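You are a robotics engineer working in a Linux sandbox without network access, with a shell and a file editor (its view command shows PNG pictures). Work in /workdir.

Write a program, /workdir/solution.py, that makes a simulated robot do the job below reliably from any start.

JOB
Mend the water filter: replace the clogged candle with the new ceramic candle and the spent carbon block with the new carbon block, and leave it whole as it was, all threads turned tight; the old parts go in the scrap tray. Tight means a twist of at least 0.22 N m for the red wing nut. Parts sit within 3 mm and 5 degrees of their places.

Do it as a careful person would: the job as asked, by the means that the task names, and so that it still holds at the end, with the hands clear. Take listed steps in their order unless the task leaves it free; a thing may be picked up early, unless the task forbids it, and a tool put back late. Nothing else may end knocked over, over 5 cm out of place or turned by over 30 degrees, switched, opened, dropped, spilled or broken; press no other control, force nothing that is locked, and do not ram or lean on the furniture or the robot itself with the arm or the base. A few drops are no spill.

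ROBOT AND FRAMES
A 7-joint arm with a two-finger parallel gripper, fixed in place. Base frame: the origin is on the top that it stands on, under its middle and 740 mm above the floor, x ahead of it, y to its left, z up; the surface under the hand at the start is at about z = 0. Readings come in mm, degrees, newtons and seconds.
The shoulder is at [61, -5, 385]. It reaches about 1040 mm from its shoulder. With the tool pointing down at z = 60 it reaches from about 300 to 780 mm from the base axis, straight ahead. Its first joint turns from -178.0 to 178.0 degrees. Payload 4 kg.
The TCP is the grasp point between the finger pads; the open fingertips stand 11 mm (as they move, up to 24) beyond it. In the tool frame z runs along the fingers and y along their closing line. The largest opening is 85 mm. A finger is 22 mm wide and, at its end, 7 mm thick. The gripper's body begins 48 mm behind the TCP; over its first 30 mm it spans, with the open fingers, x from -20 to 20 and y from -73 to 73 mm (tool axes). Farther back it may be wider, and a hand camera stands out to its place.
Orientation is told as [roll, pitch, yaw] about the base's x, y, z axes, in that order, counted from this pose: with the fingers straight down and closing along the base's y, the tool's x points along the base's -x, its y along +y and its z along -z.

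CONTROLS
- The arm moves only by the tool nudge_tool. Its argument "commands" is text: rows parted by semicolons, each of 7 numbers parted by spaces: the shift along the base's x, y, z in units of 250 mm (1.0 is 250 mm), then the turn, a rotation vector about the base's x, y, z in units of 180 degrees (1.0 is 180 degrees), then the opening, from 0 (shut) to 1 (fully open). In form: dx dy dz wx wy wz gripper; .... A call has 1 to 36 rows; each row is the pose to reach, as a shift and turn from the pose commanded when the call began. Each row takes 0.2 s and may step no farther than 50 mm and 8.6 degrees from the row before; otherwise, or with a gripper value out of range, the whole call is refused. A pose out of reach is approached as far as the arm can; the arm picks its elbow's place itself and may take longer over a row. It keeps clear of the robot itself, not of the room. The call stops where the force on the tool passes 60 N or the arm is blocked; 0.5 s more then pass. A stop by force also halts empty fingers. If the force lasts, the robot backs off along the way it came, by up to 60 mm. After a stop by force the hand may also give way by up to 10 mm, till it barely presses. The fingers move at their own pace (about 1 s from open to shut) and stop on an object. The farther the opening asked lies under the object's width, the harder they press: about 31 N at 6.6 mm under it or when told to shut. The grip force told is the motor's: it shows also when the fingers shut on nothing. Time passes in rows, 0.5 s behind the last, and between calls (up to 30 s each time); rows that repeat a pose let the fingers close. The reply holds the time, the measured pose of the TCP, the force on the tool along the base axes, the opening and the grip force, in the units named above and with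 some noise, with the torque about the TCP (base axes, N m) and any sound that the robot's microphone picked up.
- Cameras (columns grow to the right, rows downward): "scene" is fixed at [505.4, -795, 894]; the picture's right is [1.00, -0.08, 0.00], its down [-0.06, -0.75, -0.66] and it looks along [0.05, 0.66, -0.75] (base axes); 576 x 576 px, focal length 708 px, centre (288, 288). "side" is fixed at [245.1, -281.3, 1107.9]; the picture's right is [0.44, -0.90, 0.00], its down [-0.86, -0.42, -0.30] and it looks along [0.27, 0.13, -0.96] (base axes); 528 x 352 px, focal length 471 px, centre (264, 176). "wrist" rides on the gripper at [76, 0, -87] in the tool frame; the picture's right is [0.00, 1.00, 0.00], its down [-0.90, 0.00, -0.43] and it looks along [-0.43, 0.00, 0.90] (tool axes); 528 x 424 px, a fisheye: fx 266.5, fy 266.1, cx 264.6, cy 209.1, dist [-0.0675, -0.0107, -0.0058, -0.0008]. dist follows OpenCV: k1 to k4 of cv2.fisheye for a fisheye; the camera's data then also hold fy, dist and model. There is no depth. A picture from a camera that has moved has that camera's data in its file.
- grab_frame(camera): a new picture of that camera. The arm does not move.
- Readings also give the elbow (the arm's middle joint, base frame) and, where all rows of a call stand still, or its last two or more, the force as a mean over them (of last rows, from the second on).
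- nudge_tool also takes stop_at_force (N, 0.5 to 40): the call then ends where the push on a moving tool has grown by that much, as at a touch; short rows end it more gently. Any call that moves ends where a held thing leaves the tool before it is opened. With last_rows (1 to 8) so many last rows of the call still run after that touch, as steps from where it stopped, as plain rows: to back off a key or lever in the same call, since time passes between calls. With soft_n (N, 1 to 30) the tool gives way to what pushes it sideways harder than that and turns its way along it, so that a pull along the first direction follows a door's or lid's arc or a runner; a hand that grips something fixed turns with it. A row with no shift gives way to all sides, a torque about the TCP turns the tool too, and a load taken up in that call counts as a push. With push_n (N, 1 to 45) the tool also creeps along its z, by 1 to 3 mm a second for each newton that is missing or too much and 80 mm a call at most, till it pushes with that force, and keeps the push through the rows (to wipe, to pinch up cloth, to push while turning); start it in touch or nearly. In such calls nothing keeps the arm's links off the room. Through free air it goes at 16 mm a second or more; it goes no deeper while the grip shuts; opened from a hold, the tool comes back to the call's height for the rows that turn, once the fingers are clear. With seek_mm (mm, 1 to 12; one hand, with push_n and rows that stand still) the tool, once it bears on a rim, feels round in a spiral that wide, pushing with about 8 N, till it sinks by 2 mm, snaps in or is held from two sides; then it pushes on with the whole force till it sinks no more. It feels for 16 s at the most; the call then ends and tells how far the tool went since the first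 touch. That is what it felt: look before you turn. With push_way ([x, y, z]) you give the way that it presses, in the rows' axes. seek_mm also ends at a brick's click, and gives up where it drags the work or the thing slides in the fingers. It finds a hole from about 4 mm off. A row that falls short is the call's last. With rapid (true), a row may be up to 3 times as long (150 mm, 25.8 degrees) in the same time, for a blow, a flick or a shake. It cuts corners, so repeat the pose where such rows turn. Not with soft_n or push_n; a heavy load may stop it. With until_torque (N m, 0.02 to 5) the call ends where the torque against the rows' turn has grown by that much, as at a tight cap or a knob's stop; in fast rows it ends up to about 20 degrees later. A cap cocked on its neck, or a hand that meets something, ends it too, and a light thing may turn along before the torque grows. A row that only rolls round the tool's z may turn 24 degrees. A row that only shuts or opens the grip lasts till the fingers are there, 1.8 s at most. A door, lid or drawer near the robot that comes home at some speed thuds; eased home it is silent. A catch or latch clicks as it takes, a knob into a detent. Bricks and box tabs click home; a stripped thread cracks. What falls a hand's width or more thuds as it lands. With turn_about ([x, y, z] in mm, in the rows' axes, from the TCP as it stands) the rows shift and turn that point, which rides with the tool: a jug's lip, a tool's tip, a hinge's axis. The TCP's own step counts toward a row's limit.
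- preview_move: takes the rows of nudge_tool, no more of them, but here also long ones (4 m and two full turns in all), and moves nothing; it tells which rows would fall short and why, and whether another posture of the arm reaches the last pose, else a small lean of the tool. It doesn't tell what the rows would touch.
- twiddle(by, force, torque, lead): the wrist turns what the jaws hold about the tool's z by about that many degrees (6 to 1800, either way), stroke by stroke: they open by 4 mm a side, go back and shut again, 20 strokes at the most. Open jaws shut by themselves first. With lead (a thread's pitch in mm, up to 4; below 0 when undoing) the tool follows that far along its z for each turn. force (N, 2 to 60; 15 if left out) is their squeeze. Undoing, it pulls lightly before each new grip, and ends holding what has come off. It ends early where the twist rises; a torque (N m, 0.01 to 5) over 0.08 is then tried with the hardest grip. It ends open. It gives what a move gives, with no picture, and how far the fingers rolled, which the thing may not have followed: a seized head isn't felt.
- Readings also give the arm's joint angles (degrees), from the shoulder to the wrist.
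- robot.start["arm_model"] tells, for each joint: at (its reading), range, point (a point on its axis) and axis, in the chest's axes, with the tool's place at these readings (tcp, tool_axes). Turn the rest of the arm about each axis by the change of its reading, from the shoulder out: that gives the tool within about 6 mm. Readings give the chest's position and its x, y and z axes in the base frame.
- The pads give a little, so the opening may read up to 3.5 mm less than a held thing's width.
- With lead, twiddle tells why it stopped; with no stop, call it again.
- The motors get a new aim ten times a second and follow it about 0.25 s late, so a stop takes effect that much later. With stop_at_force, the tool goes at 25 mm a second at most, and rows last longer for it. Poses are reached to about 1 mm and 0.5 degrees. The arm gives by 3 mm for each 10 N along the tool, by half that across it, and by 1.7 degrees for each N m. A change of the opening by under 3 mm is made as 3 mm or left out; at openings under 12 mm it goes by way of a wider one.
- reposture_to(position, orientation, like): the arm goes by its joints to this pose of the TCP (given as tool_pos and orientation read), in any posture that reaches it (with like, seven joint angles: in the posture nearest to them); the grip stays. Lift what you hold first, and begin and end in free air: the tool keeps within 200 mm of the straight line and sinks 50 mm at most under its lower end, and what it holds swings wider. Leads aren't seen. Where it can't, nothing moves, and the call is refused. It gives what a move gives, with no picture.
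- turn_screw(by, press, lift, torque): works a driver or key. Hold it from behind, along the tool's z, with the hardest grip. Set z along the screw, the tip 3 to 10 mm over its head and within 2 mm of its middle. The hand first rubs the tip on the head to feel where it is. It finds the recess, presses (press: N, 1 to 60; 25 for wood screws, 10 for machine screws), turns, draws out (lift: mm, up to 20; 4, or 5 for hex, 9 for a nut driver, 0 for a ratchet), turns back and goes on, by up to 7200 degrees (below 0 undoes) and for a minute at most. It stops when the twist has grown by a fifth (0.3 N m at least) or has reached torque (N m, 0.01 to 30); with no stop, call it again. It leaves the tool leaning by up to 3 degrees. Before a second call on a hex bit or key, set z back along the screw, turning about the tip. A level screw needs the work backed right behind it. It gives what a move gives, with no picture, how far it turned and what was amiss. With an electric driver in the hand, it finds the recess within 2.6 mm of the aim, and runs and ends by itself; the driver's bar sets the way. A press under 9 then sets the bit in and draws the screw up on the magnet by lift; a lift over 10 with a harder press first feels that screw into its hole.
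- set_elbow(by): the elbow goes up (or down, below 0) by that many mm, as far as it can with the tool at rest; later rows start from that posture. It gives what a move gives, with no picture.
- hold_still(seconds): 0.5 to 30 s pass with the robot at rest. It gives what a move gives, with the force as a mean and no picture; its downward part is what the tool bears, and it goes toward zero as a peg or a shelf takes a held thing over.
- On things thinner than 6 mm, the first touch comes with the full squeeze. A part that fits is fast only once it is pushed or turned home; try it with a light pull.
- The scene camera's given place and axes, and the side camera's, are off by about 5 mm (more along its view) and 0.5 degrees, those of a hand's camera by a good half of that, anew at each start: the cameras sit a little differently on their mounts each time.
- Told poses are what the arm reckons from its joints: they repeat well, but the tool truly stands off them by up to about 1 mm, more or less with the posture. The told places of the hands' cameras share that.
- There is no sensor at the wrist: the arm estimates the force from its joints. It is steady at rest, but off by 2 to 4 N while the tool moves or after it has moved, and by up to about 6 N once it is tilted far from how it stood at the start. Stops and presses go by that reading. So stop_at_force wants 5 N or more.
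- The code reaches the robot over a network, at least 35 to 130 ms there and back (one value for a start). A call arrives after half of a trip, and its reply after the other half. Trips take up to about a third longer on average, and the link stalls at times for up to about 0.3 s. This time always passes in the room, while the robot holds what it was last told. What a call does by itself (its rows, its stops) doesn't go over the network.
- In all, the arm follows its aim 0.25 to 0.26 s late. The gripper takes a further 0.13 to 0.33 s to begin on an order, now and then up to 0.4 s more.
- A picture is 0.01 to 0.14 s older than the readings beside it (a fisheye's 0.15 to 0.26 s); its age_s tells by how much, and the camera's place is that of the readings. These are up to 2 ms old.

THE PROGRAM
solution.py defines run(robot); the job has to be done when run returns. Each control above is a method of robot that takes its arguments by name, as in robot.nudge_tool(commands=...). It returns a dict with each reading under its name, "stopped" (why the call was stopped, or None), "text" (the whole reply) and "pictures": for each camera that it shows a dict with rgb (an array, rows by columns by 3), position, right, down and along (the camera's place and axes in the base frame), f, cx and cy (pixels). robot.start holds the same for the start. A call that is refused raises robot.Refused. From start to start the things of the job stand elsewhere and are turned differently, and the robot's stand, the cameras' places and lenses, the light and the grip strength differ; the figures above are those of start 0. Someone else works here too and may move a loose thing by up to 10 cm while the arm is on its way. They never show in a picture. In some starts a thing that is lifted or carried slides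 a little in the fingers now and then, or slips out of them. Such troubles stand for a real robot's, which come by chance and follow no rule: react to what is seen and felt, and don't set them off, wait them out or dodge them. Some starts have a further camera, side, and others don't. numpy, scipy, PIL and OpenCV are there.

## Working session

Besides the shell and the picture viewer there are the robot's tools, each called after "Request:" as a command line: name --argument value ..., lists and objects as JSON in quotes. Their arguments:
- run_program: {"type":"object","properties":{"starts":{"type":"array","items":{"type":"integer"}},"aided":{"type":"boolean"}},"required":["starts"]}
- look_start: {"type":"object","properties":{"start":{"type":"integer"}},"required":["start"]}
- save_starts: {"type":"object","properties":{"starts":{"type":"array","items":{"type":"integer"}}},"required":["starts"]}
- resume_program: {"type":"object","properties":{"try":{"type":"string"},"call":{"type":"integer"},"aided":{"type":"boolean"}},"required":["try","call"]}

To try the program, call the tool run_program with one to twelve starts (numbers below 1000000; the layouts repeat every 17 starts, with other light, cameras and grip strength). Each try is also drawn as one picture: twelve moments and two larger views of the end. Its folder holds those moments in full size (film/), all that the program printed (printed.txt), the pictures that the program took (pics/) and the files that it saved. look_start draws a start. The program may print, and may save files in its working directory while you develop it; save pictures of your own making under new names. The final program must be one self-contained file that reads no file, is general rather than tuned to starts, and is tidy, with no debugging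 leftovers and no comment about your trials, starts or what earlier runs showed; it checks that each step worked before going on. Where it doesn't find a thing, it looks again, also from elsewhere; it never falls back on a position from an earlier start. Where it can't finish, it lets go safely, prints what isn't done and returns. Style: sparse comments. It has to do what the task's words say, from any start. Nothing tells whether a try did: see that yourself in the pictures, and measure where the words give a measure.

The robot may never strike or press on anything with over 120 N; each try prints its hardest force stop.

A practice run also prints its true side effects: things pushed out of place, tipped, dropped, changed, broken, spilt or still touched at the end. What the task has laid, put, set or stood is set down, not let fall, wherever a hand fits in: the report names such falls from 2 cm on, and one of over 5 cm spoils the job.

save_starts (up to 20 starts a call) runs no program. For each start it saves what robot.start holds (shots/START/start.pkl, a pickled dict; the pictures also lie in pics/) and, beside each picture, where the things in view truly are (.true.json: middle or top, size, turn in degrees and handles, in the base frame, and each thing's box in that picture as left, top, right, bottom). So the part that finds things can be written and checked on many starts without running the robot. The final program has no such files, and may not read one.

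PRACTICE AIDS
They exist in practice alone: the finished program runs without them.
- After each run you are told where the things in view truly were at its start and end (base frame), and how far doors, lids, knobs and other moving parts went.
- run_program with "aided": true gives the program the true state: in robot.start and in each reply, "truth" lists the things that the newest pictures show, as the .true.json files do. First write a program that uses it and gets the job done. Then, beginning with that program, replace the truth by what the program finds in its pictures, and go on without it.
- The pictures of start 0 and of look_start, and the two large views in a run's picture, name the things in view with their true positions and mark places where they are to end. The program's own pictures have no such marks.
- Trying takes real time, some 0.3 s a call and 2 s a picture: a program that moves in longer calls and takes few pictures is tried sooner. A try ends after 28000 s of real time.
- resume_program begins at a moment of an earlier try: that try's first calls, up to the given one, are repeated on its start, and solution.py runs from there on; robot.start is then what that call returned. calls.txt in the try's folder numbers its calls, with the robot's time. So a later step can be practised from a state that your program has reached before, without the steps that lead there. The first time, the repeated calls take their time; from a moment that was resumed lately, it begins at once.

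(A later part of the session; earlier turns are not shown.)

```bash
cd /workdir && cat src/d_plan.py src/d_eyes.py
```

```text
# ---------------------------------------------------------------- choosing grips

TILTS = (0, 10, -10, 20, -20, 32, -32, 45, -45, 57, -57, 70, -70, 90, -90)
SPARE_OPENING = 24.0
HOVER = 55.0


def grip_pose(part, heading, tilt):
    """The tool's pose in the part's frame."""
    return shift(z=part.grip_height) @ pointing(heading, tilt) @ shift(z=-part.grip_reach)


def above_table(T, gap):
    """The pose, raised just enough for the fingertips to pass over the table."""
    corners = [(x, y, fingertip(gap)) for x in (-11, 11) for y in (-gap / 2 - 7, gap / 2 + 7)]
    return up(T, max(0.0, 2.0 - apply(T, corners)[:, 2].min()))


def opening_for(part):
    return min(part.width + SPARE_OPENING, 85.0)


def pose_cost(room, part, T, rise):
    """How awkward it is to have the open hand round the part at T, and to come and go from above."""
    postures = [joints_for(up(T, dz)) for dz in (-4, 0, rise / 2, rise)]
    if any(q is None for q in postures) or np.abs(np.diff(postures, axis=0)).max() > 25:
        return np.inf
    poses = [up(T, dz) for dz in np.linspace(0, rise, 4)]
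    clear = room.clearances(poses, hand_balls(opening_for(part)), skip=[part]).min(axis=1)
    if clear.min() < 0.5:
        return np.inf
    q = postures[-1]
    return (0.08 * np.sum(np.maximum(25 - clear[:-1], 0) ** 2) + 0.03 * abs(q[6]) + 0.3 * max(abs(q[6]) - 125, 0)
            + 0.3 * max(35 - q[3], 0) + 0.5 * max(postures[0][3] - 135, 0) + wrist_cost(q))


def handy(room, part):
    """Whether the part can be taken nearly from above."""
    grips = (part.pose @ grip_pose(part, heading, tilt) for tilt in TILTS[:5] for heading in part.headings)
    return any(pose_cost(room, part, T, HOVER) < 40 for T in grips)


def rise_for(room, part, pose):
    """How far a part must go up from a pose to be free of the filter, the tray or the table."""
    on_base = apply(inv(room.base.pose), pose[:3, 3])
    if abs(on_base[0]) > 105 or abs(on_base[1]) > 55 or lean(pose) > 30:
        return HOVER
    clear_at = {Nut: ROD_TOP + 14, Bar: ROD_TOP + 14, Bell: 154.0}.get(type(part), SPIGOT_TOP + 25)
    return max(clear_at - pose[2, 3], 25.0)


def plan_move(room, part, goals, most_tilt=90, heading_matters=False):
    """The cheapest grip that suits the part where it is and at one of the goals, a list of (cost, pose).

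    Returns the tool's pose to grip at and the part's pose to be, or None.
    """
    best, choice = np.inf, None
    rise = max(rise_for(room, part, part.pose), HOVER)
    for tilt in TILTS:
        base_cost = 0.5 * abs(tilt)
        if abs(tilt) > most_tilt or base_cost >= best:
            break
        picks = []
        for heading in part.headings:
            wanted = part.pose @ grip_pose(part, heading, tilt)
            T = above_table(wanted, part.width)
            if T[2, 3] - wanted[2, 3] < 9:
                askew = abs(T[2, 1]) * 40
                picks.append((base_cost + askew + pose_cost(room, part, T, rise), heading, T))
        picks = sorted((p for p in picks if p[0] < best), key=lambda p: p[0])
        for goal_cost, goal in goals:
            if not picks or picks[0][0] + goal_cost >= best:
                continue
            grip = inv(part.pose) @ picks[0][2]
            for spin in part.headings if heading_matters and part is room.bar else ANY_WAY:
                same = [p for p in picks if p[1] == (picks[0][1] + spin) % 360]
                pick, end, extra = picks[0], goal @ rz(spin), 0
                if heading_matters and part.keeps_heading:
                    pick, end, extra = (same[0], goal, 0) if same else (pick, end, 40)
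                T = end @ (grip if pick is picks[0] else inv(part.pose) @ pick[2])
                cost = pick[0] + goal_cost + extra + pose_cost(room, part, T, rise_for(room, part, end))
                if cost < np.inf:
                    cost += 0.03 * abs(joints_for(T)[6] - joints_for(pick[2])[6])
                if cost < best:
                    best, choice = cost, (pick[2], end)
    return choice


# ---------------------------------------------------------------- looking

SURE, FOUND, CERTAIN = 0.25, 0.33, 0.42
FIRST_SWEEP = ((-40, 0, 12), (0, 0, 30), (40, 0, 12))
SECOND_SWEEP = ((-75, 150, 0), (-25, 150, 0), (25, 150, 0), (75, 150, 0))
ROUND_THE_ROD = ((-135, 240), (-45, 270), (45, 225), (135, 270), (0, 225))


class Eyes:
    """Finds the things and keeps their poses in the room up to date."""

    def __init__(self, robot, hand, room):
        self.robot, self.hand, self.room = robot, hand, room
        self.mount = np.eye(4)
        self.ahead = azimuth(hand.pose[:3, 3])

    def look(self, camera="wrist"):
        self.hand.come_to_rest()
        picture = self.robot.grab_frame(camera=camera)["pictures"][camera]
        return View(picture, self.hand.pose, self.hand.gap, self.mount)

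    def overview(self):
        return [self.look(camera) for camera in self.robot.start["pictures"] if camera != "wrist"]

    def is_free(self, T):
        return joints_for(T) is not None and self.room.clearances([T], self.hand.balls(), [self.hand.held]).min() > 15

    def look_from(self, poses):
        """Views from those of the poses that the arm can get to."""
        views = []
        for T in filter(self.is_free, poses):
            with contextlib.suppress(NoWay):
                self.hand.travel(T)
                views.append(self.look())
        return views

    def look_at(self, point, distance, heading, slant=0):
        """A view of a point, with the tool's heading and tilt as near to those asked as can be."""
        options = [(abs(tilt - slant) + 0.2 * abs(way - heading) + 0.2 * more,
                    shift(*point) @ pointing(azimuth(point) + way, tilt) @ shift(-35, 0, -distance - more))
                   for tilt in (0, 15, -15, 30, -30, 45, 60) for way in range(-150, 151, 30) for more in (0, 70, 140)]
        options = [(cost + wrist_cost(joints_for(T)), T) for cost, T in options if joints_for(T) is not None]
        for _, T in sorted(options, key=lambda option: option[0]):
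            if self.is_free(T):
                return self.look_from([T])
        return []

    def sweep(self, stations):
        poses = [shift(*SHOULDER[:2]) @ rz(self.ahead + pan) @ shift(480, 0, 400) @ pointing(heading, tilt)
                 for pan, heading, tilt in stations]
        self.hand.rise_to(400)
        return self.look_from(poses[::1 if azimuth(self.hand.pose[:3, 3]) < self.ahead else -1]) + self.overview()

    def survey(self):
        room, hand = self.room, self.hand
        views = [View(picture, hand.pose, hand.gap) for picture in self.robot.start["pictures"].values()]
        for pose in guesses(views, room, room.base)[:1]:
            self.ahead = azimuth(pose[:3, 3])
        hand.open(85)
        views, near = [], []
        for stations in (FIRST_SWEEP, SECOND_SWEEP, FIRST_SWEEP):
            views = views[-6:] + self.sweep(stations)
            for pose in guesses(views, room, room.base)[:1]:
                room.assemble(pose)
                room.map_table(views)
                near = self.look_from([shift(*pose[:2, 3], z) @ pointing(azimuth(pose[:3, 3]) + spin) for spin, z in ROUND_THE_ROD])
            if len(near) >= 3 and self.calibrate(near):
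                break
        else:
            raise GiveUp("the filter is not to be found")
        for view in views + near:
            view.mount(self.mount)
        self.find(room.tray, views + near)
        room.map_table(views)
        for part in room.new:
            self.find(part, views + near)
        room.map_table(views)
        return True

    def calibrate(self, views):
        """Measure the whole filter and the mount of the hand's camera together, in views from all round the rod."""
        room = self.room
        whole, others = copy.copy(room.base), room.bells + room.old + [room.nut]
        whole.edges = np.concatenate([Base.edges, raised(Bar.edges, BAR_SEAT)])
        whole.screen += (box(-76, 76, -13, 13, BAR_SEAT, NUT_SEAT),)
        pose, _ = align_flat(views, whole, whole.pose, others)
        pose, offset, share = fit(views, whole, pose, others, pose, [3, 3, 0, 0, 0, 2], [3, 3, 3, 0.4, 0.4, 0.4],
                                  reaches=(7, 5, 3, 2, 1.5, 1.2, 1.2))
        room.assemble(max(pose, pose @ rz(180), key=lambda T: colour_share(views, room.base, T, [])))
        if share < 0.5:
            return False
        self.mount = inv(views[0].told) @ views[0].camera @ offset
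        for view in views:
            view.mount(self.mount)
        rating, room.nut.pose = best_of([rate(views[-2:], room, room.nut, T) for T in room.perches(room.nut)])
        return rating > 0.7 * SURE

    def confirm(self, thing, views, sure=SURE):
        """Whether a thing shows about where it should be. Its pose is set right, unless it is known better."""
        room = self.room
        rating, pose = rate(views, room, thing, thing.pose)
        corners = thing.edges["point"]
        known = room.base is thing or room.base is room.holder(thing.middle())
        if rating > sure and norm(apply(pose, corners) - apply(thing.pose, corners)).max() > 1.8 * known:
            room.move(thing, pose)
        return rating > sure

    def find(self, thing, views=()):
        """Search ever wider for a thing, and make sure of it from close by."""
        last, views, best = thing.pose, list(views), (0.0, None)
        searches = [list] if views else [lambda: self.look_round(last[:3, 3] * (1, 1, 0))]
        for search in searches + [lambda: self.sweep(SECOND_SWEEP), lambda: self.sweep(FIRST_SWEEP)]:
            if best[0] < CERTAIN:
                views = (views + search())[-12:]
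                for pose in guesses(views, self.room, thing):
                    if best[0] < CERTAIN:
                        best = best_of([best, self.examine(thing, pose)])
        rating, pose = best
        if rating < FOUND:
            raise GiveUp("the %s is not to be found" % thing.name)
        if last is not None and max(lean(last), lean(pose)) < 20:
            turned = bearing((inv(pose) @ last)[:2, 0])
            pose = pose @ rz(turned if thing.is_round else 180 * round(turned / 180))
        self.room.move(thing, pose)

    def look_round(self, point):
        self.hand.rise_to(250)
        return self.look_at(point, 330, -90) + self.look_at(point, 330, 90)

    def examine(self, thing, pose):
        """Rate a guess in close views; a lying part may point either way."""
        lying, last, thing.pose = lean(pose) > 45, thing.pose, pose
        try:
            views = [view for heading in ((-60, 60) if lying else (0,)) for view in self.look_at(thing.middle(), 170, heading)]
        finally:
            thing.pose = last
        poses = [pose, flipped(thing, pose)] if lying else [pose]
        return best_of([rate(views, self.room, thing, T) for T in poses]) if views else (0.0, pose)

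    def check(self, part):
        """Look whether a part is where it should be, else search for it. Returns how far it was off."""
        before, views = part.middle(), [self.look()]
        holder = self.room.holder(before)
        holder_seen = holder is None or self.confirm(holder, views)
        if not self.confirm(part, views):
            if not holder_seen:
                self.find(holder)
            self.find(part)
        return norm(part.middle() - before)

    def check_load(self, holder=None):
        """Look how the held part sits between the pads, and where its holder is. Returns how far that was off."""
        hand, part, views = self.hand, self.hand.held, [self.look()]
        share, pose = rate_held(views, self.room, part, hand.pose)
        slide, sight = pose[:3, 3] - part.pose[:3, 3], unit(views[0].position - part.pose[:3, 3])
        spun = abs(bearing((inv(part.pose) @ pose)[:2, 0])) > 8
        if share > SURE and (norm(np.cross(slide, sight)) > 1.2 or abs(slide @ sight) > 2.5 or spun):
            part.pose = pose
            hand.take(part)
        if holder is None:
            return 0.0
        before = holder.middle()
        if not self.confirm(holder, views, 0.8 * SURE):
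            self.find(holder)
        return norm(holder.middle() - before)
```

```bash
cd /workdir && cat src/e_job.py
```

```text
# ---------------------------------------------------------------- the job

NUT_OPENING = 52.0
NUT_PULL = 2.2
TIGHT = 0.38
MOST_SLIDE = 14.0


class Job:
    def __init__(self, robot):
        self.room = Room()
        self.hand = Hand(robot, self.room)
        self.eyes = Eyes(robot, self.hand, self.room)

    def steps(self):
        """Each step as its name, its part and an action that tells whether the step is done."""
        room = self.room
        moves = [("set out", part, "table") for part in room.new]
        moves += [("take off", part, "table") for part in [room.nut, room.bar] + room.bells]
        for old, new in zip(room.old, room.new):
            moves += [("scrap", old, "tray"), ("fit", new, "filter")]
        moves += [("put back", part, "filter") for part in room.bells + [room.bar, room.nut]]
        return ([("find the things", None, self.eyes.survey)]
                + [("%s the %s" % (verb, part.name), part, functools.partial(self.carry, part, place)) for verb, part, place in moves]
                + [("tighten the wing nut", room.nut, self.tighten), ("check the result", None, self.inspect)])

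    def persist(self, part, action):
        """Repeat an action till it is done; after a setback, get clear and find the part anew."""
        upset = False
        for _ in range(12):
            try:
                if upset:
                    self.get_clear()
                    if part:
                        self.eyes.find(part)
                upset = False
                if action():
                    return
            except Setback as setback:
                print("Setback: %s." % setback)
                upset = True
        raise GiveUp("it went wrong too often")

    def get_clear(self):
        """Put down what the hand holds, open it and raise it."""
        hand = self.hand
        if hand.held:
            self.set_down()
        hand.open(max(hand.opening, NUT_OPENING))
        hand.rise_to(max(hand.aim[2, 3] + HOVER, 250))

    def set_down(self):
        """Put the held part on the table or, failing that, lower it till it rests and let go."""
        hand, part = self.hand, self.hand.held
        try:
            self.lift(part)
            self.put(part, self.free_spot_for(part), "table")
        except (Setback, GiveUp):
            with contextlib.suppress(Slipped):
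                while hand.held and hand.feel(up(hand.aim, -100)):
                    pass
            hand.release(opening_for(part))

    def whereabouts(self, part):
        room = self.room
        off = inv(room.seat(part)) @ part.pose
        highest = THREAD_TOP - NUT_SEAT + 3 if part is room.nut else 2.5
        if norm(off[:2, 3]) < 3 and -2.5 < off[2, 3] < highest and lean(off) < 5:
            return "filter"
        holder = room.holder(part.middle())
        if holder is room.tray:
            return "tray"
        return "table" if holder is None and part.standing() and (part not in room.new or handy(room, part)) else None

    def carry(self, part, place):
        """Move a part toward the table, the tray or its seat in the filter; True if it is there already."""
        if self.whereabouts(part) == place:
            return True
        if part is self.room.nut and self.whereabouts(part) == "filter":
            self.unscrew()
            self.put(part, self.free_spot_for(part), "table")
        else:
            self.put(part, *self.pick(part, place))
        self.eyes.check(part)
        return False

    def plan(self, part, place):
        """A grip, a goal and its place; where no grip suits both ends, the goal is a stop on the table."""
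        room, move = self.room, None
        if place == "filter" and part.standing():
            move = plan_move(room, part, [(0, room.seat(part))], 20, heading_matters=True)
        elif place == "tray":
            move = plan_move(room, part, room.tray_spots(part))
        if move:
            return *move, place
        spots = room.free_spots(part)
        move = plan_move(room, part, spots)
        if not move and part.is_round and not part.standing():
            move = plan_move(room, part, [(cost, spot @ rz(azimuth(spot[:3, 3]) + way) @ part.rests()[1])
                                          for cost, spot in spots[:3] for way in (0, 180)])
        if not move:
            raise GiveUp("the %s cannot be reached" % part.name)
        return *move, "table"

    def free_spot_for(self, held):
        options = [(cost + pose_cost(self.room, held, spot @ rz(spin) @ inv(self.hand.grip), HOVER), spot @ rz(spin))
                   for cost, spot in self.room.free_spots(held, 4) for spin in ANY_WAY]
        cost, goal = min(options, key=lambda option: option[0], default=(np.inf, None))
        if cost == np.inf:
            raise GiveUp("there is no room for the " + held.name)
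        return goal

    def pick(self, part, place):
        """Take a part and lift it free. Returns where it is to go: a pose and a place."""
        hand, eyes = self.hand, self.eyes
        for attempt in range(6):
            T, goal, target = self.plan(part, place)
            grip, holder = inv(part.pose) @ T, self.room.holder(goal[:3, 3])
            goal = goal if holder is None else inv(holder.pose) @ goal
            hand.open(opening_for(part))
            hand.travel(up(T, HOVER))
            if eyes.check(part) > 8:
                continue
            T = above_table(part.pose @ grip, part.width)
            hand.travel(up(T, HOVER - 10))
            if not hand.feel(T):
                raise Setback("the hand met something on its way to the " + part.name)
            if eyes.confirm(part, [eyes.look()], 0.6 * SURE) or attempt > 2:
                break
            hand.rise_to(hand.aim[2, 3] + HOVER)
        else:
            raise Setback("the %s does not stay put" % part.name)
        better = above_table(part.pose @ grip, part.width)
        if norm(better[:3, 3] - T[:3, 3]) > 2:
            hand.feel(better)
        hand.open(0)
        if abs(hand.gap - part.width) > 3.5:
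            hand.open(opening_for(part))
            raise Setback("the fingers missed the " + part.name)
        hand.take(part)
        origin, taken = part.pose, hand.grip
        self.lift(part)
        if norm((hand.grip - taken)[:3, 3]) > MOST_SLIDE:
            self.lower(part, origin)
            raise Setback("the %s hangs too loosely" % part.name)
        return goal if holder is None else holder.pose @ goal, target

    def lift(self, part):
        """Raise the held part till it is seen to hang free."""
        free = part.pose[2, 3] + rise_for(self.room, part, part.pose)
        for _ in range(3):
            self.hand.line(up(self.hand.aim, free - part.pose[2, 3]), step=12)
            self.eyes.check_load()
            if part.pose[2, 3] > free - 4:
                break

    def lower(self, part, goal):
        """Lower the held part till it rests, let go and draw the hand up."""
        hand = self.hand
        if hand.feel(up(goal @ inv(hand.grip), -6)):
            hand.feel(up(hand.aim, -20))
        self.let_go(part, goal)

    def let_go(self, part, goal):
        hand = self.hand
        hand.release(opening_for(part))
        part.pose = shift(*(part.pose - goal)[:2, 3]) @ goal
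        hand.line(up(hand.aim, HOVER), step=15)

    def put(self, part, goal, place):
        hand, room = self.hand, self.room
        if place == "filter" and part is room.nut:
            goal = up(goal, THREAD_TOP - NUT_SEAT)
        rise = rise_for(room, part, goal)
        holder = {"filter": room.base, "tray": room.tray}.get(place)
        for _ in range(4):
            hand.travel(up(goal, rise) @ inv(hand.grip))
            before = np.eye(4) if holder is None else holder.pose
            moved = self.eyes.check_load(holder)
            goal = goal if holder is None else holder.pose @ inv(before) @ goal
            if moved < 8:
                break
        hand.travel(up(goal, rise) @ inv(hand.grip))
        if place == "filter":
            self.insert(part, goal, rise)
        else:
            self.lower(part, goal)

    def insert(self, part, goal, rise):
        """Lower the held part into its seat; where it lands on a rim, try again a little to the side."""
        hand = self.hand
        reach = {Nut: 1.0, Bar: 1.0, Bell: 2.0}.get(type(part), 3.0)

        def high():
            return part.pose[2, 3] - goal[2, 3]

        start = rise - 8
        for dx, dy, _ in np.vstack([np.zeros(3), circle(1.2 * reach, 0, sides=6), circle(2.4 * reach, 0, sides=10)]):
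            aim = shift(dx, dy) @ goal @ inv(hand.grip)
            hand.line(up(aim, start), step=10)
            hand.feel(up(aim, -5))
            if high() > 2.5:
                self.eyes.check_load()
            if part is self.room.bar and 2.5 < high() < 12:
                hand.feel(up(hand.aim, -high() - 7), 16)
            if high() < 2.5:
                return self.let_go(part, goal)
            start = high() + 4
            hand.line(up(hand.aim, 4), step=10)
        raise Setback("the %s does not go into its seat" % part.name)

    def spin(self):
        """How far the hand is rolled from the middle of its range."""
        return wrap(bearing(self.hand.aim[:2, 0]) - azimuth(self.hand.aim[:3, 3]))

    def reach_nut(self, way):
        """Put the open fingers round the nut's hub, with room for a stroke either way round."""
        hand, nut = self.hand, self.room.nut
        hand.open(NUT_OPENING)
        for _ in range(4):
            ahead = azimuth(nut.pose[:3, 3])
            spin = (bearing(nut.pose[:2, 0]) - ahead + 90 + 50 * way) % 180 - 90 - 50 * way
            x, y = self.room.base.pose[:2, 3]
            T = shift(x, y, nut.pose[2, 3]) @ grip_pose(nut, ahead + spin, 0)
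            hand.travel(up(T, 40))
            if self.eyes.check(nut) < 2 and norm(hand.pose[:2, 3] - (x, y)) < 3:
                break
        if self.whereabouts(nut) != "filter" or not hand.feel(T):
            raise Setback("the hand does not get round the wing nut")

    def pinch_nut(self):
        self.hand.open(0)
        if not 12 < self.hand.gap < 24:
            raise Setback("the fingers missed the wing nut")

    def turn_nut(self, angle, pull=0.0, **options):
        """Turn the pinched nut and follow its thread; True if nothing stopped the hand."""
        nut, before = self.room.nut, self.spin()
        rise = np.clip(nut.pose[2, 3] + PITCH * angle / 360, NUT_SEAT, THREAD_TOP) - nut.pose[2, 3]
        arrived = self.hand.roll(angle, rise + pull, **options)
        nut.pose = up(nut.pose, rise) @ rz(self.spin() - before)
        return arrived

    def unscrew(self):
        """Turn the nut under a light pull, half a turn at a time, till it follows the pull."""
        hand, nut = self.hand, self.room.nut
        self.reach_nut(1)
        for _ in range(24):
            self.pinch_nut()
            aim, height = hand.aim[2, 3] - nut.pose[2, 3], hand.pose[2, 3] - nut.pose[2, 3]
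            self.turn_nut(90 - self.spin(), NUT_PULL)
            if hand.pose[2, 3] - nut.pose[2, 3] - height > 0.5 * NUT_PULL:
                hand.roll(-15, NUT_PULL, step=5)
                hand.roll(15, step=5)
                if hand.pose[2, 3] - nut.pose[2, 3] - height > 1.3 * NUT_PULL:
                    break
            hand.line(up(hand.aim, nut.pose[2, 3] + aim - hand.aim[2, 3]))
            hand.open(NUT_OPENING)
            hand.roll(-180)
        else:
            raise GiveUp("the nut does not come free")
        nut.pose = hand.pose @ inv(grip_pose(nut, 0, 0))
        hand.take(nut)
        hand.roll(-90, 10)
        self.lift(nut)

    def tighten(self):
        """Run the nut down in half turns, and the last of its thread in small steps."""
        hand, nut = self.hand, self.room.nut
        if not self.carry(nut, "filter"):
            return False
        self.reach_nut(-1)
        for _ in range(24):
            angle = 90 + self.spin()
            if nut.pose[2, 3] - NUT_SEAT > PITCH * (0.6 + angle / 360):
                self.pinch_nut()
                if not self.turn_nut(-angle, until_torque=0.7):
                    raise Setback("the wing nut sticks")
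            elif self.careful_stroke(angle):
                hand.line(up(hand.aim, HOVER), step=15)
                return True
            hand.open(NUT_OPENING)
            hand.roll(180)
        raise GiveUp("the nut does not get tight")

    def careful_stroke(self, angle):
        """Turn in small steps; True, with the fingers open, once the nut has resisted enough."""
        hand = self.hand
        rest = hand.mean_twist()
        self.pinch_nut()
        count = int(np.ceil(angle / 10))
        for _ in range(count):
            self.turn_nut(-angle / count, step=5)
            if hand.twist - rest > TIGHT:
                loaded = hand.mean_twist()
                if loaded - rest > TIGHT:
                    hand.open(NUT_OPENING)
                    rest = hand.mean_twist()
                    if loaded - rest > TIGHT:
                        return True
                    self.pinch_nut()
        return False

    def inspect(self):
        """A last look at the clamp and into the tray; an old part that has left the tray goes back in."""
        room, eyes = self.room, self.eyes
        self.hand.open(85)
        for holder, parts in ((room.base, [room.nut, room.bar]), (room.tray, room.old)):
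            views = [view for heading in (-60, 60) for view in eyes.look_at(holder.middle(), 250, heading)]
            eyes.confirm(holder, views)
            for part in parts:
                if not eyes.confirm(part, views, 0.6 * SURE):
                    eyes.find(part)
        if any(self.whereabouts(part) != "filter" for part in (room.nut, room.bar)):
            raise GiveUp("the clamp is out of place")
        return all(self.carry(part, "tray") for part in room.old)


def run(robot):
    job = Job(robot)
    steps = job.steps()
    for n, (_, part, action) in enumerate(steps):
        try:
            job.persist(part, action)
        except GiveUp as trouble:
            with contextlib.suppress(Setback):
                job.get_clear()
            print("Stopped: %s. Not done: %s." % (trouble, "; ".join(name for name, _, _ in steps[n:])))
            return
    print("The filter is mended.")
```

```bash
cd /workdir && sh build.sh && wc -l solution.py && cat dev/spy.py dev/fault.py dev/replay.py dev/vis.py dev/sheet.py dev/t_plan.py dev/t_find.py dev/ed.py; ls dev
```

```text
1686 solution.py


# ================= development only =================
import json, time
NAMES = {"wing nut": "red wing nut", "clamp bar": "clamp bar", "candle's bell": "filter bell", "carbon block's bell": "filter bell",
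         "clogged candle": "clogged candle", "spent carbon block": "spent carbon block", "new candle": "new ceramic candle", "new carbon block": "new carbon block",
         "scrap tray": "twin scrap"}
STATE = dict(truth=[], calls=0, clock=0, depth=0, tag="", t0=time.time())

class Spy:
    def __init__(self, robot):
        self._r = robot
        self.start, self.Refused = robot.start, robot.Refused
        self.f = open("calls.log", "w")
    def __getattr__(self, name):
        def call(**kw):
            try:
                o = getattr(self._r, name)(**kw)
            except self.Refused as e:
                dbg("REFUSED", name, kw, e); raise
            STATE["calls"] += 1
            if name == "grab_frame":
                STATE["truth"] = o.get("truth", [])
                job = STATE["job"]; h = job.hand
                with open("log.jsonl", "a") as f:
                    f.write(json.dumps(dict(tag=STATE["tag"], cam=kw["camera"], call=STATE["calls"], pose=h.pose.tolist(), gap=h.gap, held=h.held and h.held.name,
                                            truth=STATE["truth"], mount=job.eyes.mount.tolist(), room={t.name: t.pose.round(4).tolist() for t in job.room.things()},
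                                            position=list(map(float, o["pictures"][kw["camera"]]["position"])))) + "\n")
            elif "clock" in o:
                keys = ['clock','tool_pos','orientation','force','moment','finger_gap','gripper_force']
                ex = [l for l in o['text'].split('\n') if l.split(':')[0] not in keys + ['elbow','chest position','chest axes',"joints allow a turn about the tool's z of",'joint angles','mean force', 'stops so far']]
                STATE["clock"] = o["clock"]
                self.f.write("%d %s %s j=%s %s\n" % (STATE["calls"], name[:5], ' '.join(str(o.get(k)).replace(' ','') for k in keys), [round(v) for v in o.get('joint angles', [])], '; '.join(ex))); self.f.flush()
                if "leant" in o["text"] or "thud" in o["text"] or "crack" in o["text"]: dbg("!!", ex)
            return o
        return call

_print = print
def dbg(*a):
    with open("debug.txt", "a") as f: _print("%4d %4.0f" % (STATE["calls"], STATE["clock"]), "  " * STATE["depth"], *a, file=f)
def print(*a):
    dbg(*a); "Setback" in str(a[0]) or _print("[%d]" % STATE["calls"], *a)

def off_truth(thing):
    ts = [t for t in STATE["truth"] if t["name"] == NAMES.get(thing.name)]
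    if not ts or thing.pose is None: return ""
    if "centre" not in ts[0]: return "err %.1f" % norm(thing.pose[:2, 3] - ts[0]["top"][:2])
    t = min(ts, key=lambda t: norm(thing.middle() - t["centre"]))
    return "err %s tilt %s/%.0f" % ((thing.middle() - t["centre"]).round(1).tolist(), t["tilt"], lean(thing.pose))

def show(v):
    if isinstance(v, Thing): return v.name
    if isinstance(v, np.ndarray): return str(v[:3, 3].round(1).tolist()) if v.shape == (4, 4) else str(v.round(1).tolist())
    if isinstance(v, (float, np.floating)): return "%.2f" % v
    if isinstance(v, (list, tuple)): return "(" + ",".join(show(x) for x in v) + ")"
    if isinstance(v, View): return "v"
    return str(v) if isinstance(v, (str, int, bool, np.bool_)) or v is None else "."

def traced(owner, name, enter=True):
    f = getattr(owner, name)
    def g(self, *a, **k):
        if enter: dbg(name, *map(show, a))
        old, STATE["tag"] = STATE["tag"], name + " " + " ".join(x.name for x in a if isinstance(x, Thing))
        STATE["depth"] += 1
        try:
            r = f(self, *a, **k)
        finally:
            STATE["depth"] -= 1; STATE["tag"] = old
        things = [x for x in a if isinstance(x, Thing)] + ([self.hand.held] if name == "check_load" and self.hand.held else [])
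        extra = [show(t.pose) + " " + off_truth(t) for t in things] if owner is Eyes else []
        if name == "check_load": extra.append("grip " + show(self.hand.grip))
        if name == "calibrate": extra.append("mount " + show(self.mount) + " base " + show(self.room.base.pose) + " %.1f nut " % bearing(self.room.base.pose[:2, 0]) + off_truth(self.room.nut))
        if name in ("turn_nut", "careful_stroke"): extra.append("nut z %.2f hand z %.2f twist %.2f gap %.1f" % (self.room.nut.pose[2, 3], self.hand.pose[2, 3], self.hand.twist, self.hand.gap))
        if owner is Eyes or not enter or r is not None: dbg("->" if enter else name, *([] if enter else map(show, a)), show(r), *extra)
        return r
    setattr(owner, name, g)
for n in ("find", "calibrate", "examine"): traced(Eyes, n)
for n in ("check", "check_load"): traced(Eyes, n, False)
for n in ("carry", "unscrew", "tighten", "inspect", "get_clear", "set_down"): traced(Job, n)
for n in ("turn_nut", "careful_stroke", "plan", "insert"): traced(Job, n, False)
traced(Hand, "mean_twist", False)
_confirm, _rate, _guesses, _fit, _feel = Eyes.confirm, rate, guesses, fit, Hand.feel
def rate(*a):
    STATE["rated"] = _rate(*a); return STATE["rated"]
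def guesses(views, room, thing):
    G = _guesses(views, room, thing); dbg("guesses", thing.name, len(views), *[show(T) + "%.0f" % lean(T) for T in G]); return G
def fit(*a, **k):
    r = _fit(*a, **k)
    if "reaches" in k: dbg("calib share %.2f" % r[2])
    return r
def confirm(self, thing, views, *a):
    before = thing.pose; r = _confirm(self, thing, views, *a)
    dbg("confirm", thing.name, r, "%.2f" % STATE["rated"][0], "shift", (STATE["rated"][1] - before)[:2, 3].round(1).tolist(), off_truth(thing)); return r
Eyes.confirm = confirm
def feel(self, target, force=7.0):
    r = _feel(self, target, force)
    if not r: dbg("feel stop %.1f above aim" % (self.pose[2, 3] - target[2, 3]))
    return r
Hand.feel = feel
_init = Job.__init__
def init(self, robot):
    _init(self, robot); STATE["job"] = self
Job.__init__ = init
_run = run
def run(robot):
    try:
        _run(Spy(robot))
    finally:
        _print("sim %.0f s, real %.0f s" % (STATE["clock"], time.time() - STATE["t0"]))


# ================= development only: let go of carried parts in mid-move =================
FAULT = dict(rng=None, armed=False, done=set(), lost=set(), p=0.8, extra=True, collect=True)

def drop_height(room, part, pose):
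    balls = part.balls(); pts = apply(pose, balls[:, :3])
    for dz in range(0, 300, 5):
        p = pts - (0, 0, dz)
        if (p[:, 2] - balls[:, 3]).min() < 0 or min((t.distance(p) - 0.8 * balls[:, 3]).min() for t in room.things([part, room.stand])) < 0:
            return dz
    return 300

_swing = Hand.swing
def swing(self, target):
    if not (self.held and FAULT["armed"]):
        return _swing(self, target)
    part, rng = self.held, FAULT["rng"]
    way = joint_way(self.joints, joints_for(target), self.pose, 1)[0][:35] + [target]
    heights = np.array([drop_height(self.room, part, T @ self.grip) for T in way])
    near = np.array([self.room.base.distance((T @ self.grip)[None, :3, 3] * (1, 1, 0))[0] < 25 or self.room.holder((T @ self.grip)[:3, 3]) is not None for T in way])
    weight = (0.15 + (heights < 62)) * (heights < 170) * (1 + 3 * near) * 1.0
    steps = [(T[:3, 3] - self.aim[:3, 3], Rotation.from_matrix(T[:3, :3] @ self.aim[:3, :3].T).as_rotvec(degrees=True)) for T in way]
    turn = [np.degrees(Rotation.from_matrix(B[:3, :3] @ A[:3, :3].T).magnitude()) for A, B in zip([self.aim] + way, way)]
    if not weight.any() or max(turn) > 8.5 or len(way) > 35:
        return _swing(self, target)
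    k = rng.choice(len(way), p=weight / weight.sum())
    FAULT["armed"] = False
    wide = min(part.width + 9, 85)
    text = "; ".join(" ".join("%.5f" % v for v in (*np.divide(d, 250), *np.divide(w, 180), (wide if i >= k else 0) / 85)) for i, (d, w) in enumerate(steps + steps[-1:] * (36 - len(steps) if len(steps) > 33 else 3)))
    try:
        self.read(self.robot.nudge_tool(commands=text))
    except self.robot.Refused:
        return _swing(self, target)
    self.opening, self.aim = wide, (self.pose if self.stopped else target)
    dbg("INJECT", part.name, "row %d/%d height %d at" % (k, len(way), heights[k]), show(way[k] @ self.grip))
    FAULT["fresh"] = part
    self.lose()
Hand.swing = swing

def true_entry(part):
    ts = [t for t in STATE["truth"] if t["name"] == NAMES[part.name]]
    twin = STATE["job"].room.twins.get(part)
    if isinstance(part, Bell): ts = [t for t in ts if norm(twin.middle() - t["centre"]) > 20]
    return ts[0] if ts else None

_find = Eyes.find
def find(self, thing, views=()):
    if FAULT.pop("fresh", None) is not thing:
        return _find(self, thing, views)
    STATE["tag"] = "drop " + thing.name
    self.look("scene"); t = true_entry(thing)
    if t is None:
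        self.look(); t = true_entry(thing)
    dbg("LANDED", thing.name, t and (t["centre"], t["tilt"], t["foot_top_z"]), "base", t and apply(inv(self.room.base.pose), t["centre"]).round().tolist())
    if FAULT["collect"]:
        if t is None or t["centre"][2] < 0: raise GiveUp("gone")
        plain = t["tilt"] < 3 and (t["foot_top_z"][0] < 6 or norm(self.room.seat(thing)[:2, 3] - t["centre"][:2]) < 3)
        if plain:
            STATE["tag"] = ""
            return _find(self, thing, views)
        STATE["tag"] = "round " + thing.name
        self.look_round(thing.pose[:3, 3] * (1, 1, 0))
        thing.pose = shift(*t["centre"]) @ ry(t["tilt"]) @ shift(z=-thing.height / 2)
        STATE["tag"] = "odd " + thing.name
        point = np.array(t["centre"]) + FAULT["rng"].normal(size=3) * (15, 15, 5)
        for heading, slant in ((-90, -15), (90, -15), (0, 30)):
            self.look_at(point, 190, heading, slant)
        raise GiveUp("odd")
    try:
        _find(self, thing, views)
    finally:
        t2 = true_entry(thing) or t
        ok = t2 is not None and norm(thing.middle() - t2["centre"]) < 4 and abs(lean(thing.pose) - t2["tilt"]) < 8
        dbg("RESULT", thing.name, "ok" if ok else "WRONG", show(thing.middle()), "%.0f" % lean(thing.pose), t2 and (t2["centre"], t2["tilt"]))
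        if FAULT["extra"] and t2 is not None and (not ok or t2["tilt"] > 3):
            STATE["tag"] = "odd " + thing.name
            with contextlib.suppress(Setback):
                for heading in (-120, 0, 120):
                    self.look_at(np.array(t2["centre"]), 190, heading)
    if not ok:
        if t2 is not None: thing.pose = shift(*t2["centre"]) @ ry(t2["tilt"]) @ shift(z=-thing.height / 2)
        raise GiveUp("wrong find")
Eyes.find = find

_put = Job.put
def put(self, part, goal, place):
    key = (part.name, place)
    if key not in FAULT["done"] or FAULT["collect"]:
        FAULT["done"].add(key); FAULT["armed"] = FAULT["rng"].random() < FAULT["p"]
    try:
        return _put(self, part, goal, place)
    finally:
        FAULT["armed"] = False
Job.put = put

def _run(robot):
    FAULT["rng"] = np.random.default_rng(int(np.asarray(robot.start["pictures"]["wrist"]["rgb"], int).sum()))
    job = Job(robot)
    for name, part, action in job.steps():
        room = job.room
        inside = lambda p: p in FAULT["lost"] and room.holder(p.middle()) is room.base
        blocked = (name.startswith("fit") or name.startswith("put back")) and any(inside(p) for p in room.parts)
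        blocked |= name == "put back the clamp bar" and any(b in FAULT["lost"] for b in room.bells)
        blocked |= name == "put back the wing nut" and any(b in FAULT["lost"] for b in room.bells)
        if part in FAULT["lost"] or blocked or (FAULT["lost"] and name.split()[0] in ("tighten", "check")) or (name == "put back the wing nut" and room.bar in FAULT["lost"]):
            continue
        try:
            job.persist(part, action)
        except GiveUp as trouble:
            print("Stopped: %s at %s." % (trouble, name))
            if part is None: return
            FAULT["lost"].add(part)
            with contextlib.suppress(Setback):
                job.get_clear()
    print("Lost:", [p.name for p in FAULT["lost"]])
"""Load the solution's classes and a run's pictures."""
import sys, json, glob, os, pickle, time
import numpy as np
from PIL import Image
def load(build='/workdir/solution.py'):
    g = {'__name__': 'sol'}
    exec(compile(open(build).read(), build, 'exec'), g)
    return g
def picture(f):
    d = json.load(open(f.replace('.png', '.json')))
    d = {k: (np.array(v) if isinstance(v, list) else v) for k, v in d.items()}
    d['rgb'] = np.asarray(Image.open(f).convert('RGB'))
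    return d
def shots(run):
    files = sorted((f for f in glob.glob(f'{run}/pics/*.png') if not os.path.basename(f).startswith('000_')), key=lambda f: int(os.path.basename(f).split('_')[0]))
    out = [json.loads(l) for l in open(f'{run}/log.jsonl')]
    for e, f in zip(out, files):
        e['file'] = f; assert e['cam'] in f, (e['cam'], f)
    return out[:len(files)]
"""Helpers for offline vision work."""
import sys; sys.path.insert(0,'/workdir/dev')
from replay import *
from sheet import sheet
exec(''.join(open('/workdir/src/'+f).read() for f in ('a_geometry.py','b_room.py','c_view.py')))
RUNS=sorted(glob.glob('/workdir/runs/01[79]_start*'))
def balls_of(e):
    b=hand_balls(e['gap']); b=b[b[:,2]>-80] if e['cam']=='wrist' else b
    return np.column_stack([apply(np.array(e['pose']),b[:,:3]),b[:,3]+1.5])
def view_of(e,mount=np.eye(4)):
    return View(picture(e['file']),np.array(e['pose']),e['gap'],mount if e['cam']=='wrist' else np.eye(4))
def truth_of(e,name): return [t for t in e['truth'] if t['name']==name]
def base_truth(S):
    for e in S:
        if truth_of(e,'red wing nut') and truth_of(e,'filter base'):
            return shift(*truth_of(e,'red wing nut')[0]['centre'][:2])@rz(truth_of(e,'filter base')[0]['yaw'])
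def overlay(view,items,box=None,s=3,margin=14):
    im=Image.fromarray(np.asarray(view.lens['rgb'])); pts=[]
    for thing,pose,others in items:
        o=Outline(view,thing,pose,others)
        if len(o.points): pts.append(o.pixels(pose)[0])
    pts=np.vstack(pts) if pts else np.array([[264.,212]])
    if box is None:
        c=(pts.min(0)+pts.max(0))/2; h=(pts.max(0)-pts.min(0)).max()/2+margin; box=[int(v) for v in (c[0]-h,c[1]-h,c[0]+h,c[1]+h)]
    k=640/(box[2]-box[0]); a=np.array(im.crop(box).resize((640,int((box[3]-box[1])*k)),Image.BICUBIC))
    for u,v in (pts-box[:2]+0.5)*k-0.5: cv2.circle(a,(int(round(u)),int(round(v))),1,(0,255,255),-1)
    return Image.fromarray(a)
class Model(Thing):
    def __init__(s,*e,solids=(rod(1,0,1),)): s.edges=np.concatenate(e); s.pose=None; s.solids=s.screen=solids
def mounts():
    return pickle.load(open('/workdir/dev/mounts.pkl','rb'))
NAMES = {"wing nut": "red wing nut", "clamp bar": "clamp bar", "candle's bell": "filter bell", "carbon block's bell": "filter bell",
         "clogged candle": "clogged candle", "spent carbon block": "spent carbon block", "new candle": "new ceramic candle", "new carbon block": "new carbon block"}
def pose_from(t,part):
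    c=np.array(t['centre'],float)
    if t['tilt']<30: return shift(c[0],c[1],t['foot_top_z'][0] if t['tilt']==0 else c[2]-part.height/2)@rz(t['yaw'])
    return shift(*c)@rz(t['yaw']+90)@ry(90)@shift(z=-part.height/2)
def walk(r,base=None):
    """yields (entry, room, truth per part)"""
    S=shots(r); room=Room(); room.base.pose=base if base is not None else base_truth(S)
    for p in [room.nut,room.bar]+room.bells+room.old: p.pose=room.seat(p)
    for e in S:
        told={}
        for t in truth_of(e,'twin scrap'): room.tray.pose=shift(*t['top'][:2])@rz(t['yaw'])
        for p in room.parts:
            ts=truth_of(e,NAMES[p.name])
            if isinstance(p,Bell):
                if e['held']==p.name: p.pose=shift(*np.array(e['pose'])[:3,3]-(0,0,106))
                continue
            if ts: p.pose=pose_from(ts[0],p); told[p]=ts[0]
        ts=truth_of(e,'filter bell')
        if ts:
            best=min(itertools.permutations(room.bells,len(ts)),key=lambda bs:sum(norm(b.middle()-t['centre']) for b,t in zip(bs,ts)))
            for b,t in zip(best,ts): b.pose=pose_from(t,b); told[b]=t
        yield e,room,told
"""sheet.py run idx... : contact sheet of logged pictures"""
import sys; sys.path.insert(0,'/workdir/dev')
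from replay import *
from PIL import ImageDraw
def sheet(ims, labels, cols=5, w=396, out='/tmp/a.png'):
    h=int(w*ims[0].size[1]/ims[0].size[0])
    W=Image.new('RGB',(w*cols,h*((len(ims)+cols-1)//cols)))
    for i,(im,l) in enumerate(zip(ims,labels)):
        im=im.resize((w,h),Image.LANCZOS); ImageDraw.Draw(im).text((3,3),l,fill=(255,255,0)); W.paste(im,(w*(i%cols),h*(i//cols)))
    W.save(out)
if __name__=='__main__':
    S=shots(sys.argv[1])
    if len(sys.argv)==2: print([(i,e['tag']) for i,e in enumerate(S) if e['tag']!='tighten'])
    else:
        idx=[int(a) for a in sys.argv[2:]]
        sheet([Image.open(S[i]['file']).convert('RGB') for i in idx],['%d %s'%(i,S[i]['tag']) for i in idx])
"""t_plan.py run : replay the last plan"""
import sys; sys.path.insert(0,'/workdir/dev')
from replay import *
exec(''.join(open('/workdir/src/'+f).read() for f in ('a_geometry.py','b_room.py','c_view.py','c_hand.py','d_plan.py','d_eyes.py','e_job.py')))
def view_of(e,mount=np.eye(4)):
    return View(picture(e['file']),np.array(e['pose']),e['gap'],mount if e['cam']=='wrist' else np.eye(4))
def room_at(S,i):
    room=Room(); first=next(e for e in S if e['tag'].startswith('check'))
    names={t.name:t for t in [room.base,room.tray]+room.parts}
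    for k,v in first['room'].items():
        if k in names: names[k].pose=np.array(v)
    room.map_table([view_of(e,np.array(first['mount'])) for e in S[:5] if e['tag']==''])
    for k,v in S[i]['room'].items():
        if k in names: names[k].pose=np.array(v)
    return room,names
if __name__=='__main__':
    S=shots(sys.argv[1]); room,names=room_at(S,-1); part=names['new carbon block']; print(part.pose.round(2))
    spots=room.free_spots(part); print([(round(c),T[:2,3].tolist()) for c,T in spots])
    for tilt in (45,-45,57,-57,70,-70,90,-90):
        out=[]
        for h in part.headings:
            w=part.pose@grip_pose(part,h,tilt); T=above_table(w,part.width)
            c=pose_cost(room,part,T,55)
            if c<np.inf: out.append((h,round(c),round(T[2,3]-w[2,3],1)))
        print(tilt,out)
"""t_find.py run thing idx... : replay a search"""
exec(open('/workdir/dev/vis.py').read())
def room_at(S,i):
    room=Room(); first=next(e for e in S if e['tag'].startswith('examine'))
    names={t.name:t for t in [room.base,room.tray]+room.parts}
    for k,v in first['room'].items():
        if k in names: names[k].pose=np.array(v)
    room.map_table([view_of(e,np.array(first['mount'])) for e in S[:5] if e['tag']==''])
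    for k,v in S[i]['room'].items():
        if k in names: names[k].pose=np.array(v)
    return room,names
if __name__=='__main__':
    r=sys.argv[1]; S=shots(r); idx=[int(a) for a in sys.argv[3:]]
    mount=np.array(S[-1]['mount']); V=[view_of(S[i],mount) for i in idx]
    room,names=room_at(S,max(idx[-1],11)); thing=names[sys.argv[2]]
    ts=[t for e in S[idx[0]:idx[-1]+1] for t in truth_of(e,NAMES[thing.name])]
    t=min(ts,key=lambda t:norm(thing.middle()-t['centre'])); T=pose_from(t,thing); print('truth',t['centre'],t['tilt'],'last',thing.middle().round())
    if idx[0]==0: thing.pose=None
    near=[v for v in V if not v.fixed]
    print('true rate %.2f'%rate(near,room,thing,T)[0],'share',[round(float(colour_share([v],thing,T,room.things([thing]))),2) for v in V])
    _cs=colour_search
    def colour_search(*a):
        P=_cs(*a)
        for p in P: print('  ',thing.middle(p).round(),'%.2f'%rate(near,room,thing,p)[0], '%.2f'%colour_share(V,thing,p,[]))
        return P
    print([thing.middle(p).round().tolist() for p in guesses(V,room,thing)])
    sheet([overlay(v,[(thing,T,[])],margin=25).resize((380,380)) for v in V],list(map(str,idx)),5,380)
def sub(f,a,b):
    f='/workdir/src/'+f; s=open(f).read(); assert s.count(a)==1,(f,a[:60],s.count(a)); open(f,'w').write(s.replace(a,b))
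def between(f,a,b,new):
    f='/workdir/src/'+f; s=open(f).read(); assert s.count(a)==1,(f,a,s.count(a)); i=s.index(a); j=s.index(b,i) if b else len(s); open(f,'w').write(s[:i]+new+s[j:])
chroma.py
col.py
e1.py
e10.py
e11.py
e12.py
e2.py
e3.py
e4.py
e5.py
e6.py
e7.py
e8.py
e9.py
ed.py
fake.py
fault.py
lay.py
lib0.py
mon.sh
mont.py
mounts.pkl
replay.py
sheet.py
smp.py
spy.py
t_base.py
t_base_show.py
t_check.py
t_check_show.py
t_check_stat.py
t_find.py
t_held.py
t_held2.py
t_held2_stat.py
t_held_show.py
t_mount.py
t_moves.py
t_one.py
t_one2.py
t_plan.py
t_plate.py
t_start.py
t_survey.py
t_tray.py
t_wall.py
truth_eyes.py
tune.py
vis.py
```

Request:
run_program --starts '[230]'

```text
start 230: the program ran to its end; ended at 1011 s after 674 calls; force stops 0; side effects: none; picture: runs/028_start230/film.png
truly, at the start (base frame, mm): filter base middle [602.0, -131.0, 94.0], turned -42.0 degrees; new ceramic candle middle [464.0, 34.0, 55.0], turned -78.0 degrees; filter bell middle [550.0, -91.0, 98.0], turned -42.0 degrees; new carbon block middle [269.0, 73.0, 54.0], turned -68.0 degrees; filter bell middle [634.0, -168.0, 98.0], turned -42.0 degrees; clamp bar middle [592.0, -130.0, 163.0], turned -42.0 degrees; red wing nut middle [592.0, -130.0, 178.0], turned -42.0 degrees; clogged candle middle [550.0, -91.0, 85.0], turned -42.0 degrees; spent carbon block middle [634.0, -168.0, 84.0], turned -42.0 degrees; twin scrap top [757.0, -375.0, 4.0], turned -45.0 degrees
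truly, at the end (base frame, mm): filter base middle [602.0, -131.0, 94.0], turned -43.0 degrees; new ceramic candle middle [549.0, -92.0, 85.0], turned 123.0 degrees; filter bell middle [550.0, -91.0, 98.0], turned -38.0 degrees; new carbon block middle [633.0, -169.0, 84.0], turned -80.0 degrees; filter bell middle [633.0, -169.0, 98.0], turned -43.0 degrees; clamp bar middle [592.0, -130.0, 163.0], turned -43.0 degrees; red wing nut middle [592.0, -130.0, 178.0], turned -96.0 degrees; clogged candle middle [724.0, -343.0, 59.0], turned -59.0 degrees; spent carbon block middle [748.0, -404.0, 58.0], turned 60.0 degrees; twin scrap top [757.0, -375.0, 4.0], turned -45.0 degrees; scrap tray middle [757.0, -375.0, 18.0], turned -45.0 degrees
Setback: the new candle slipped out.
The filter is mended.
```

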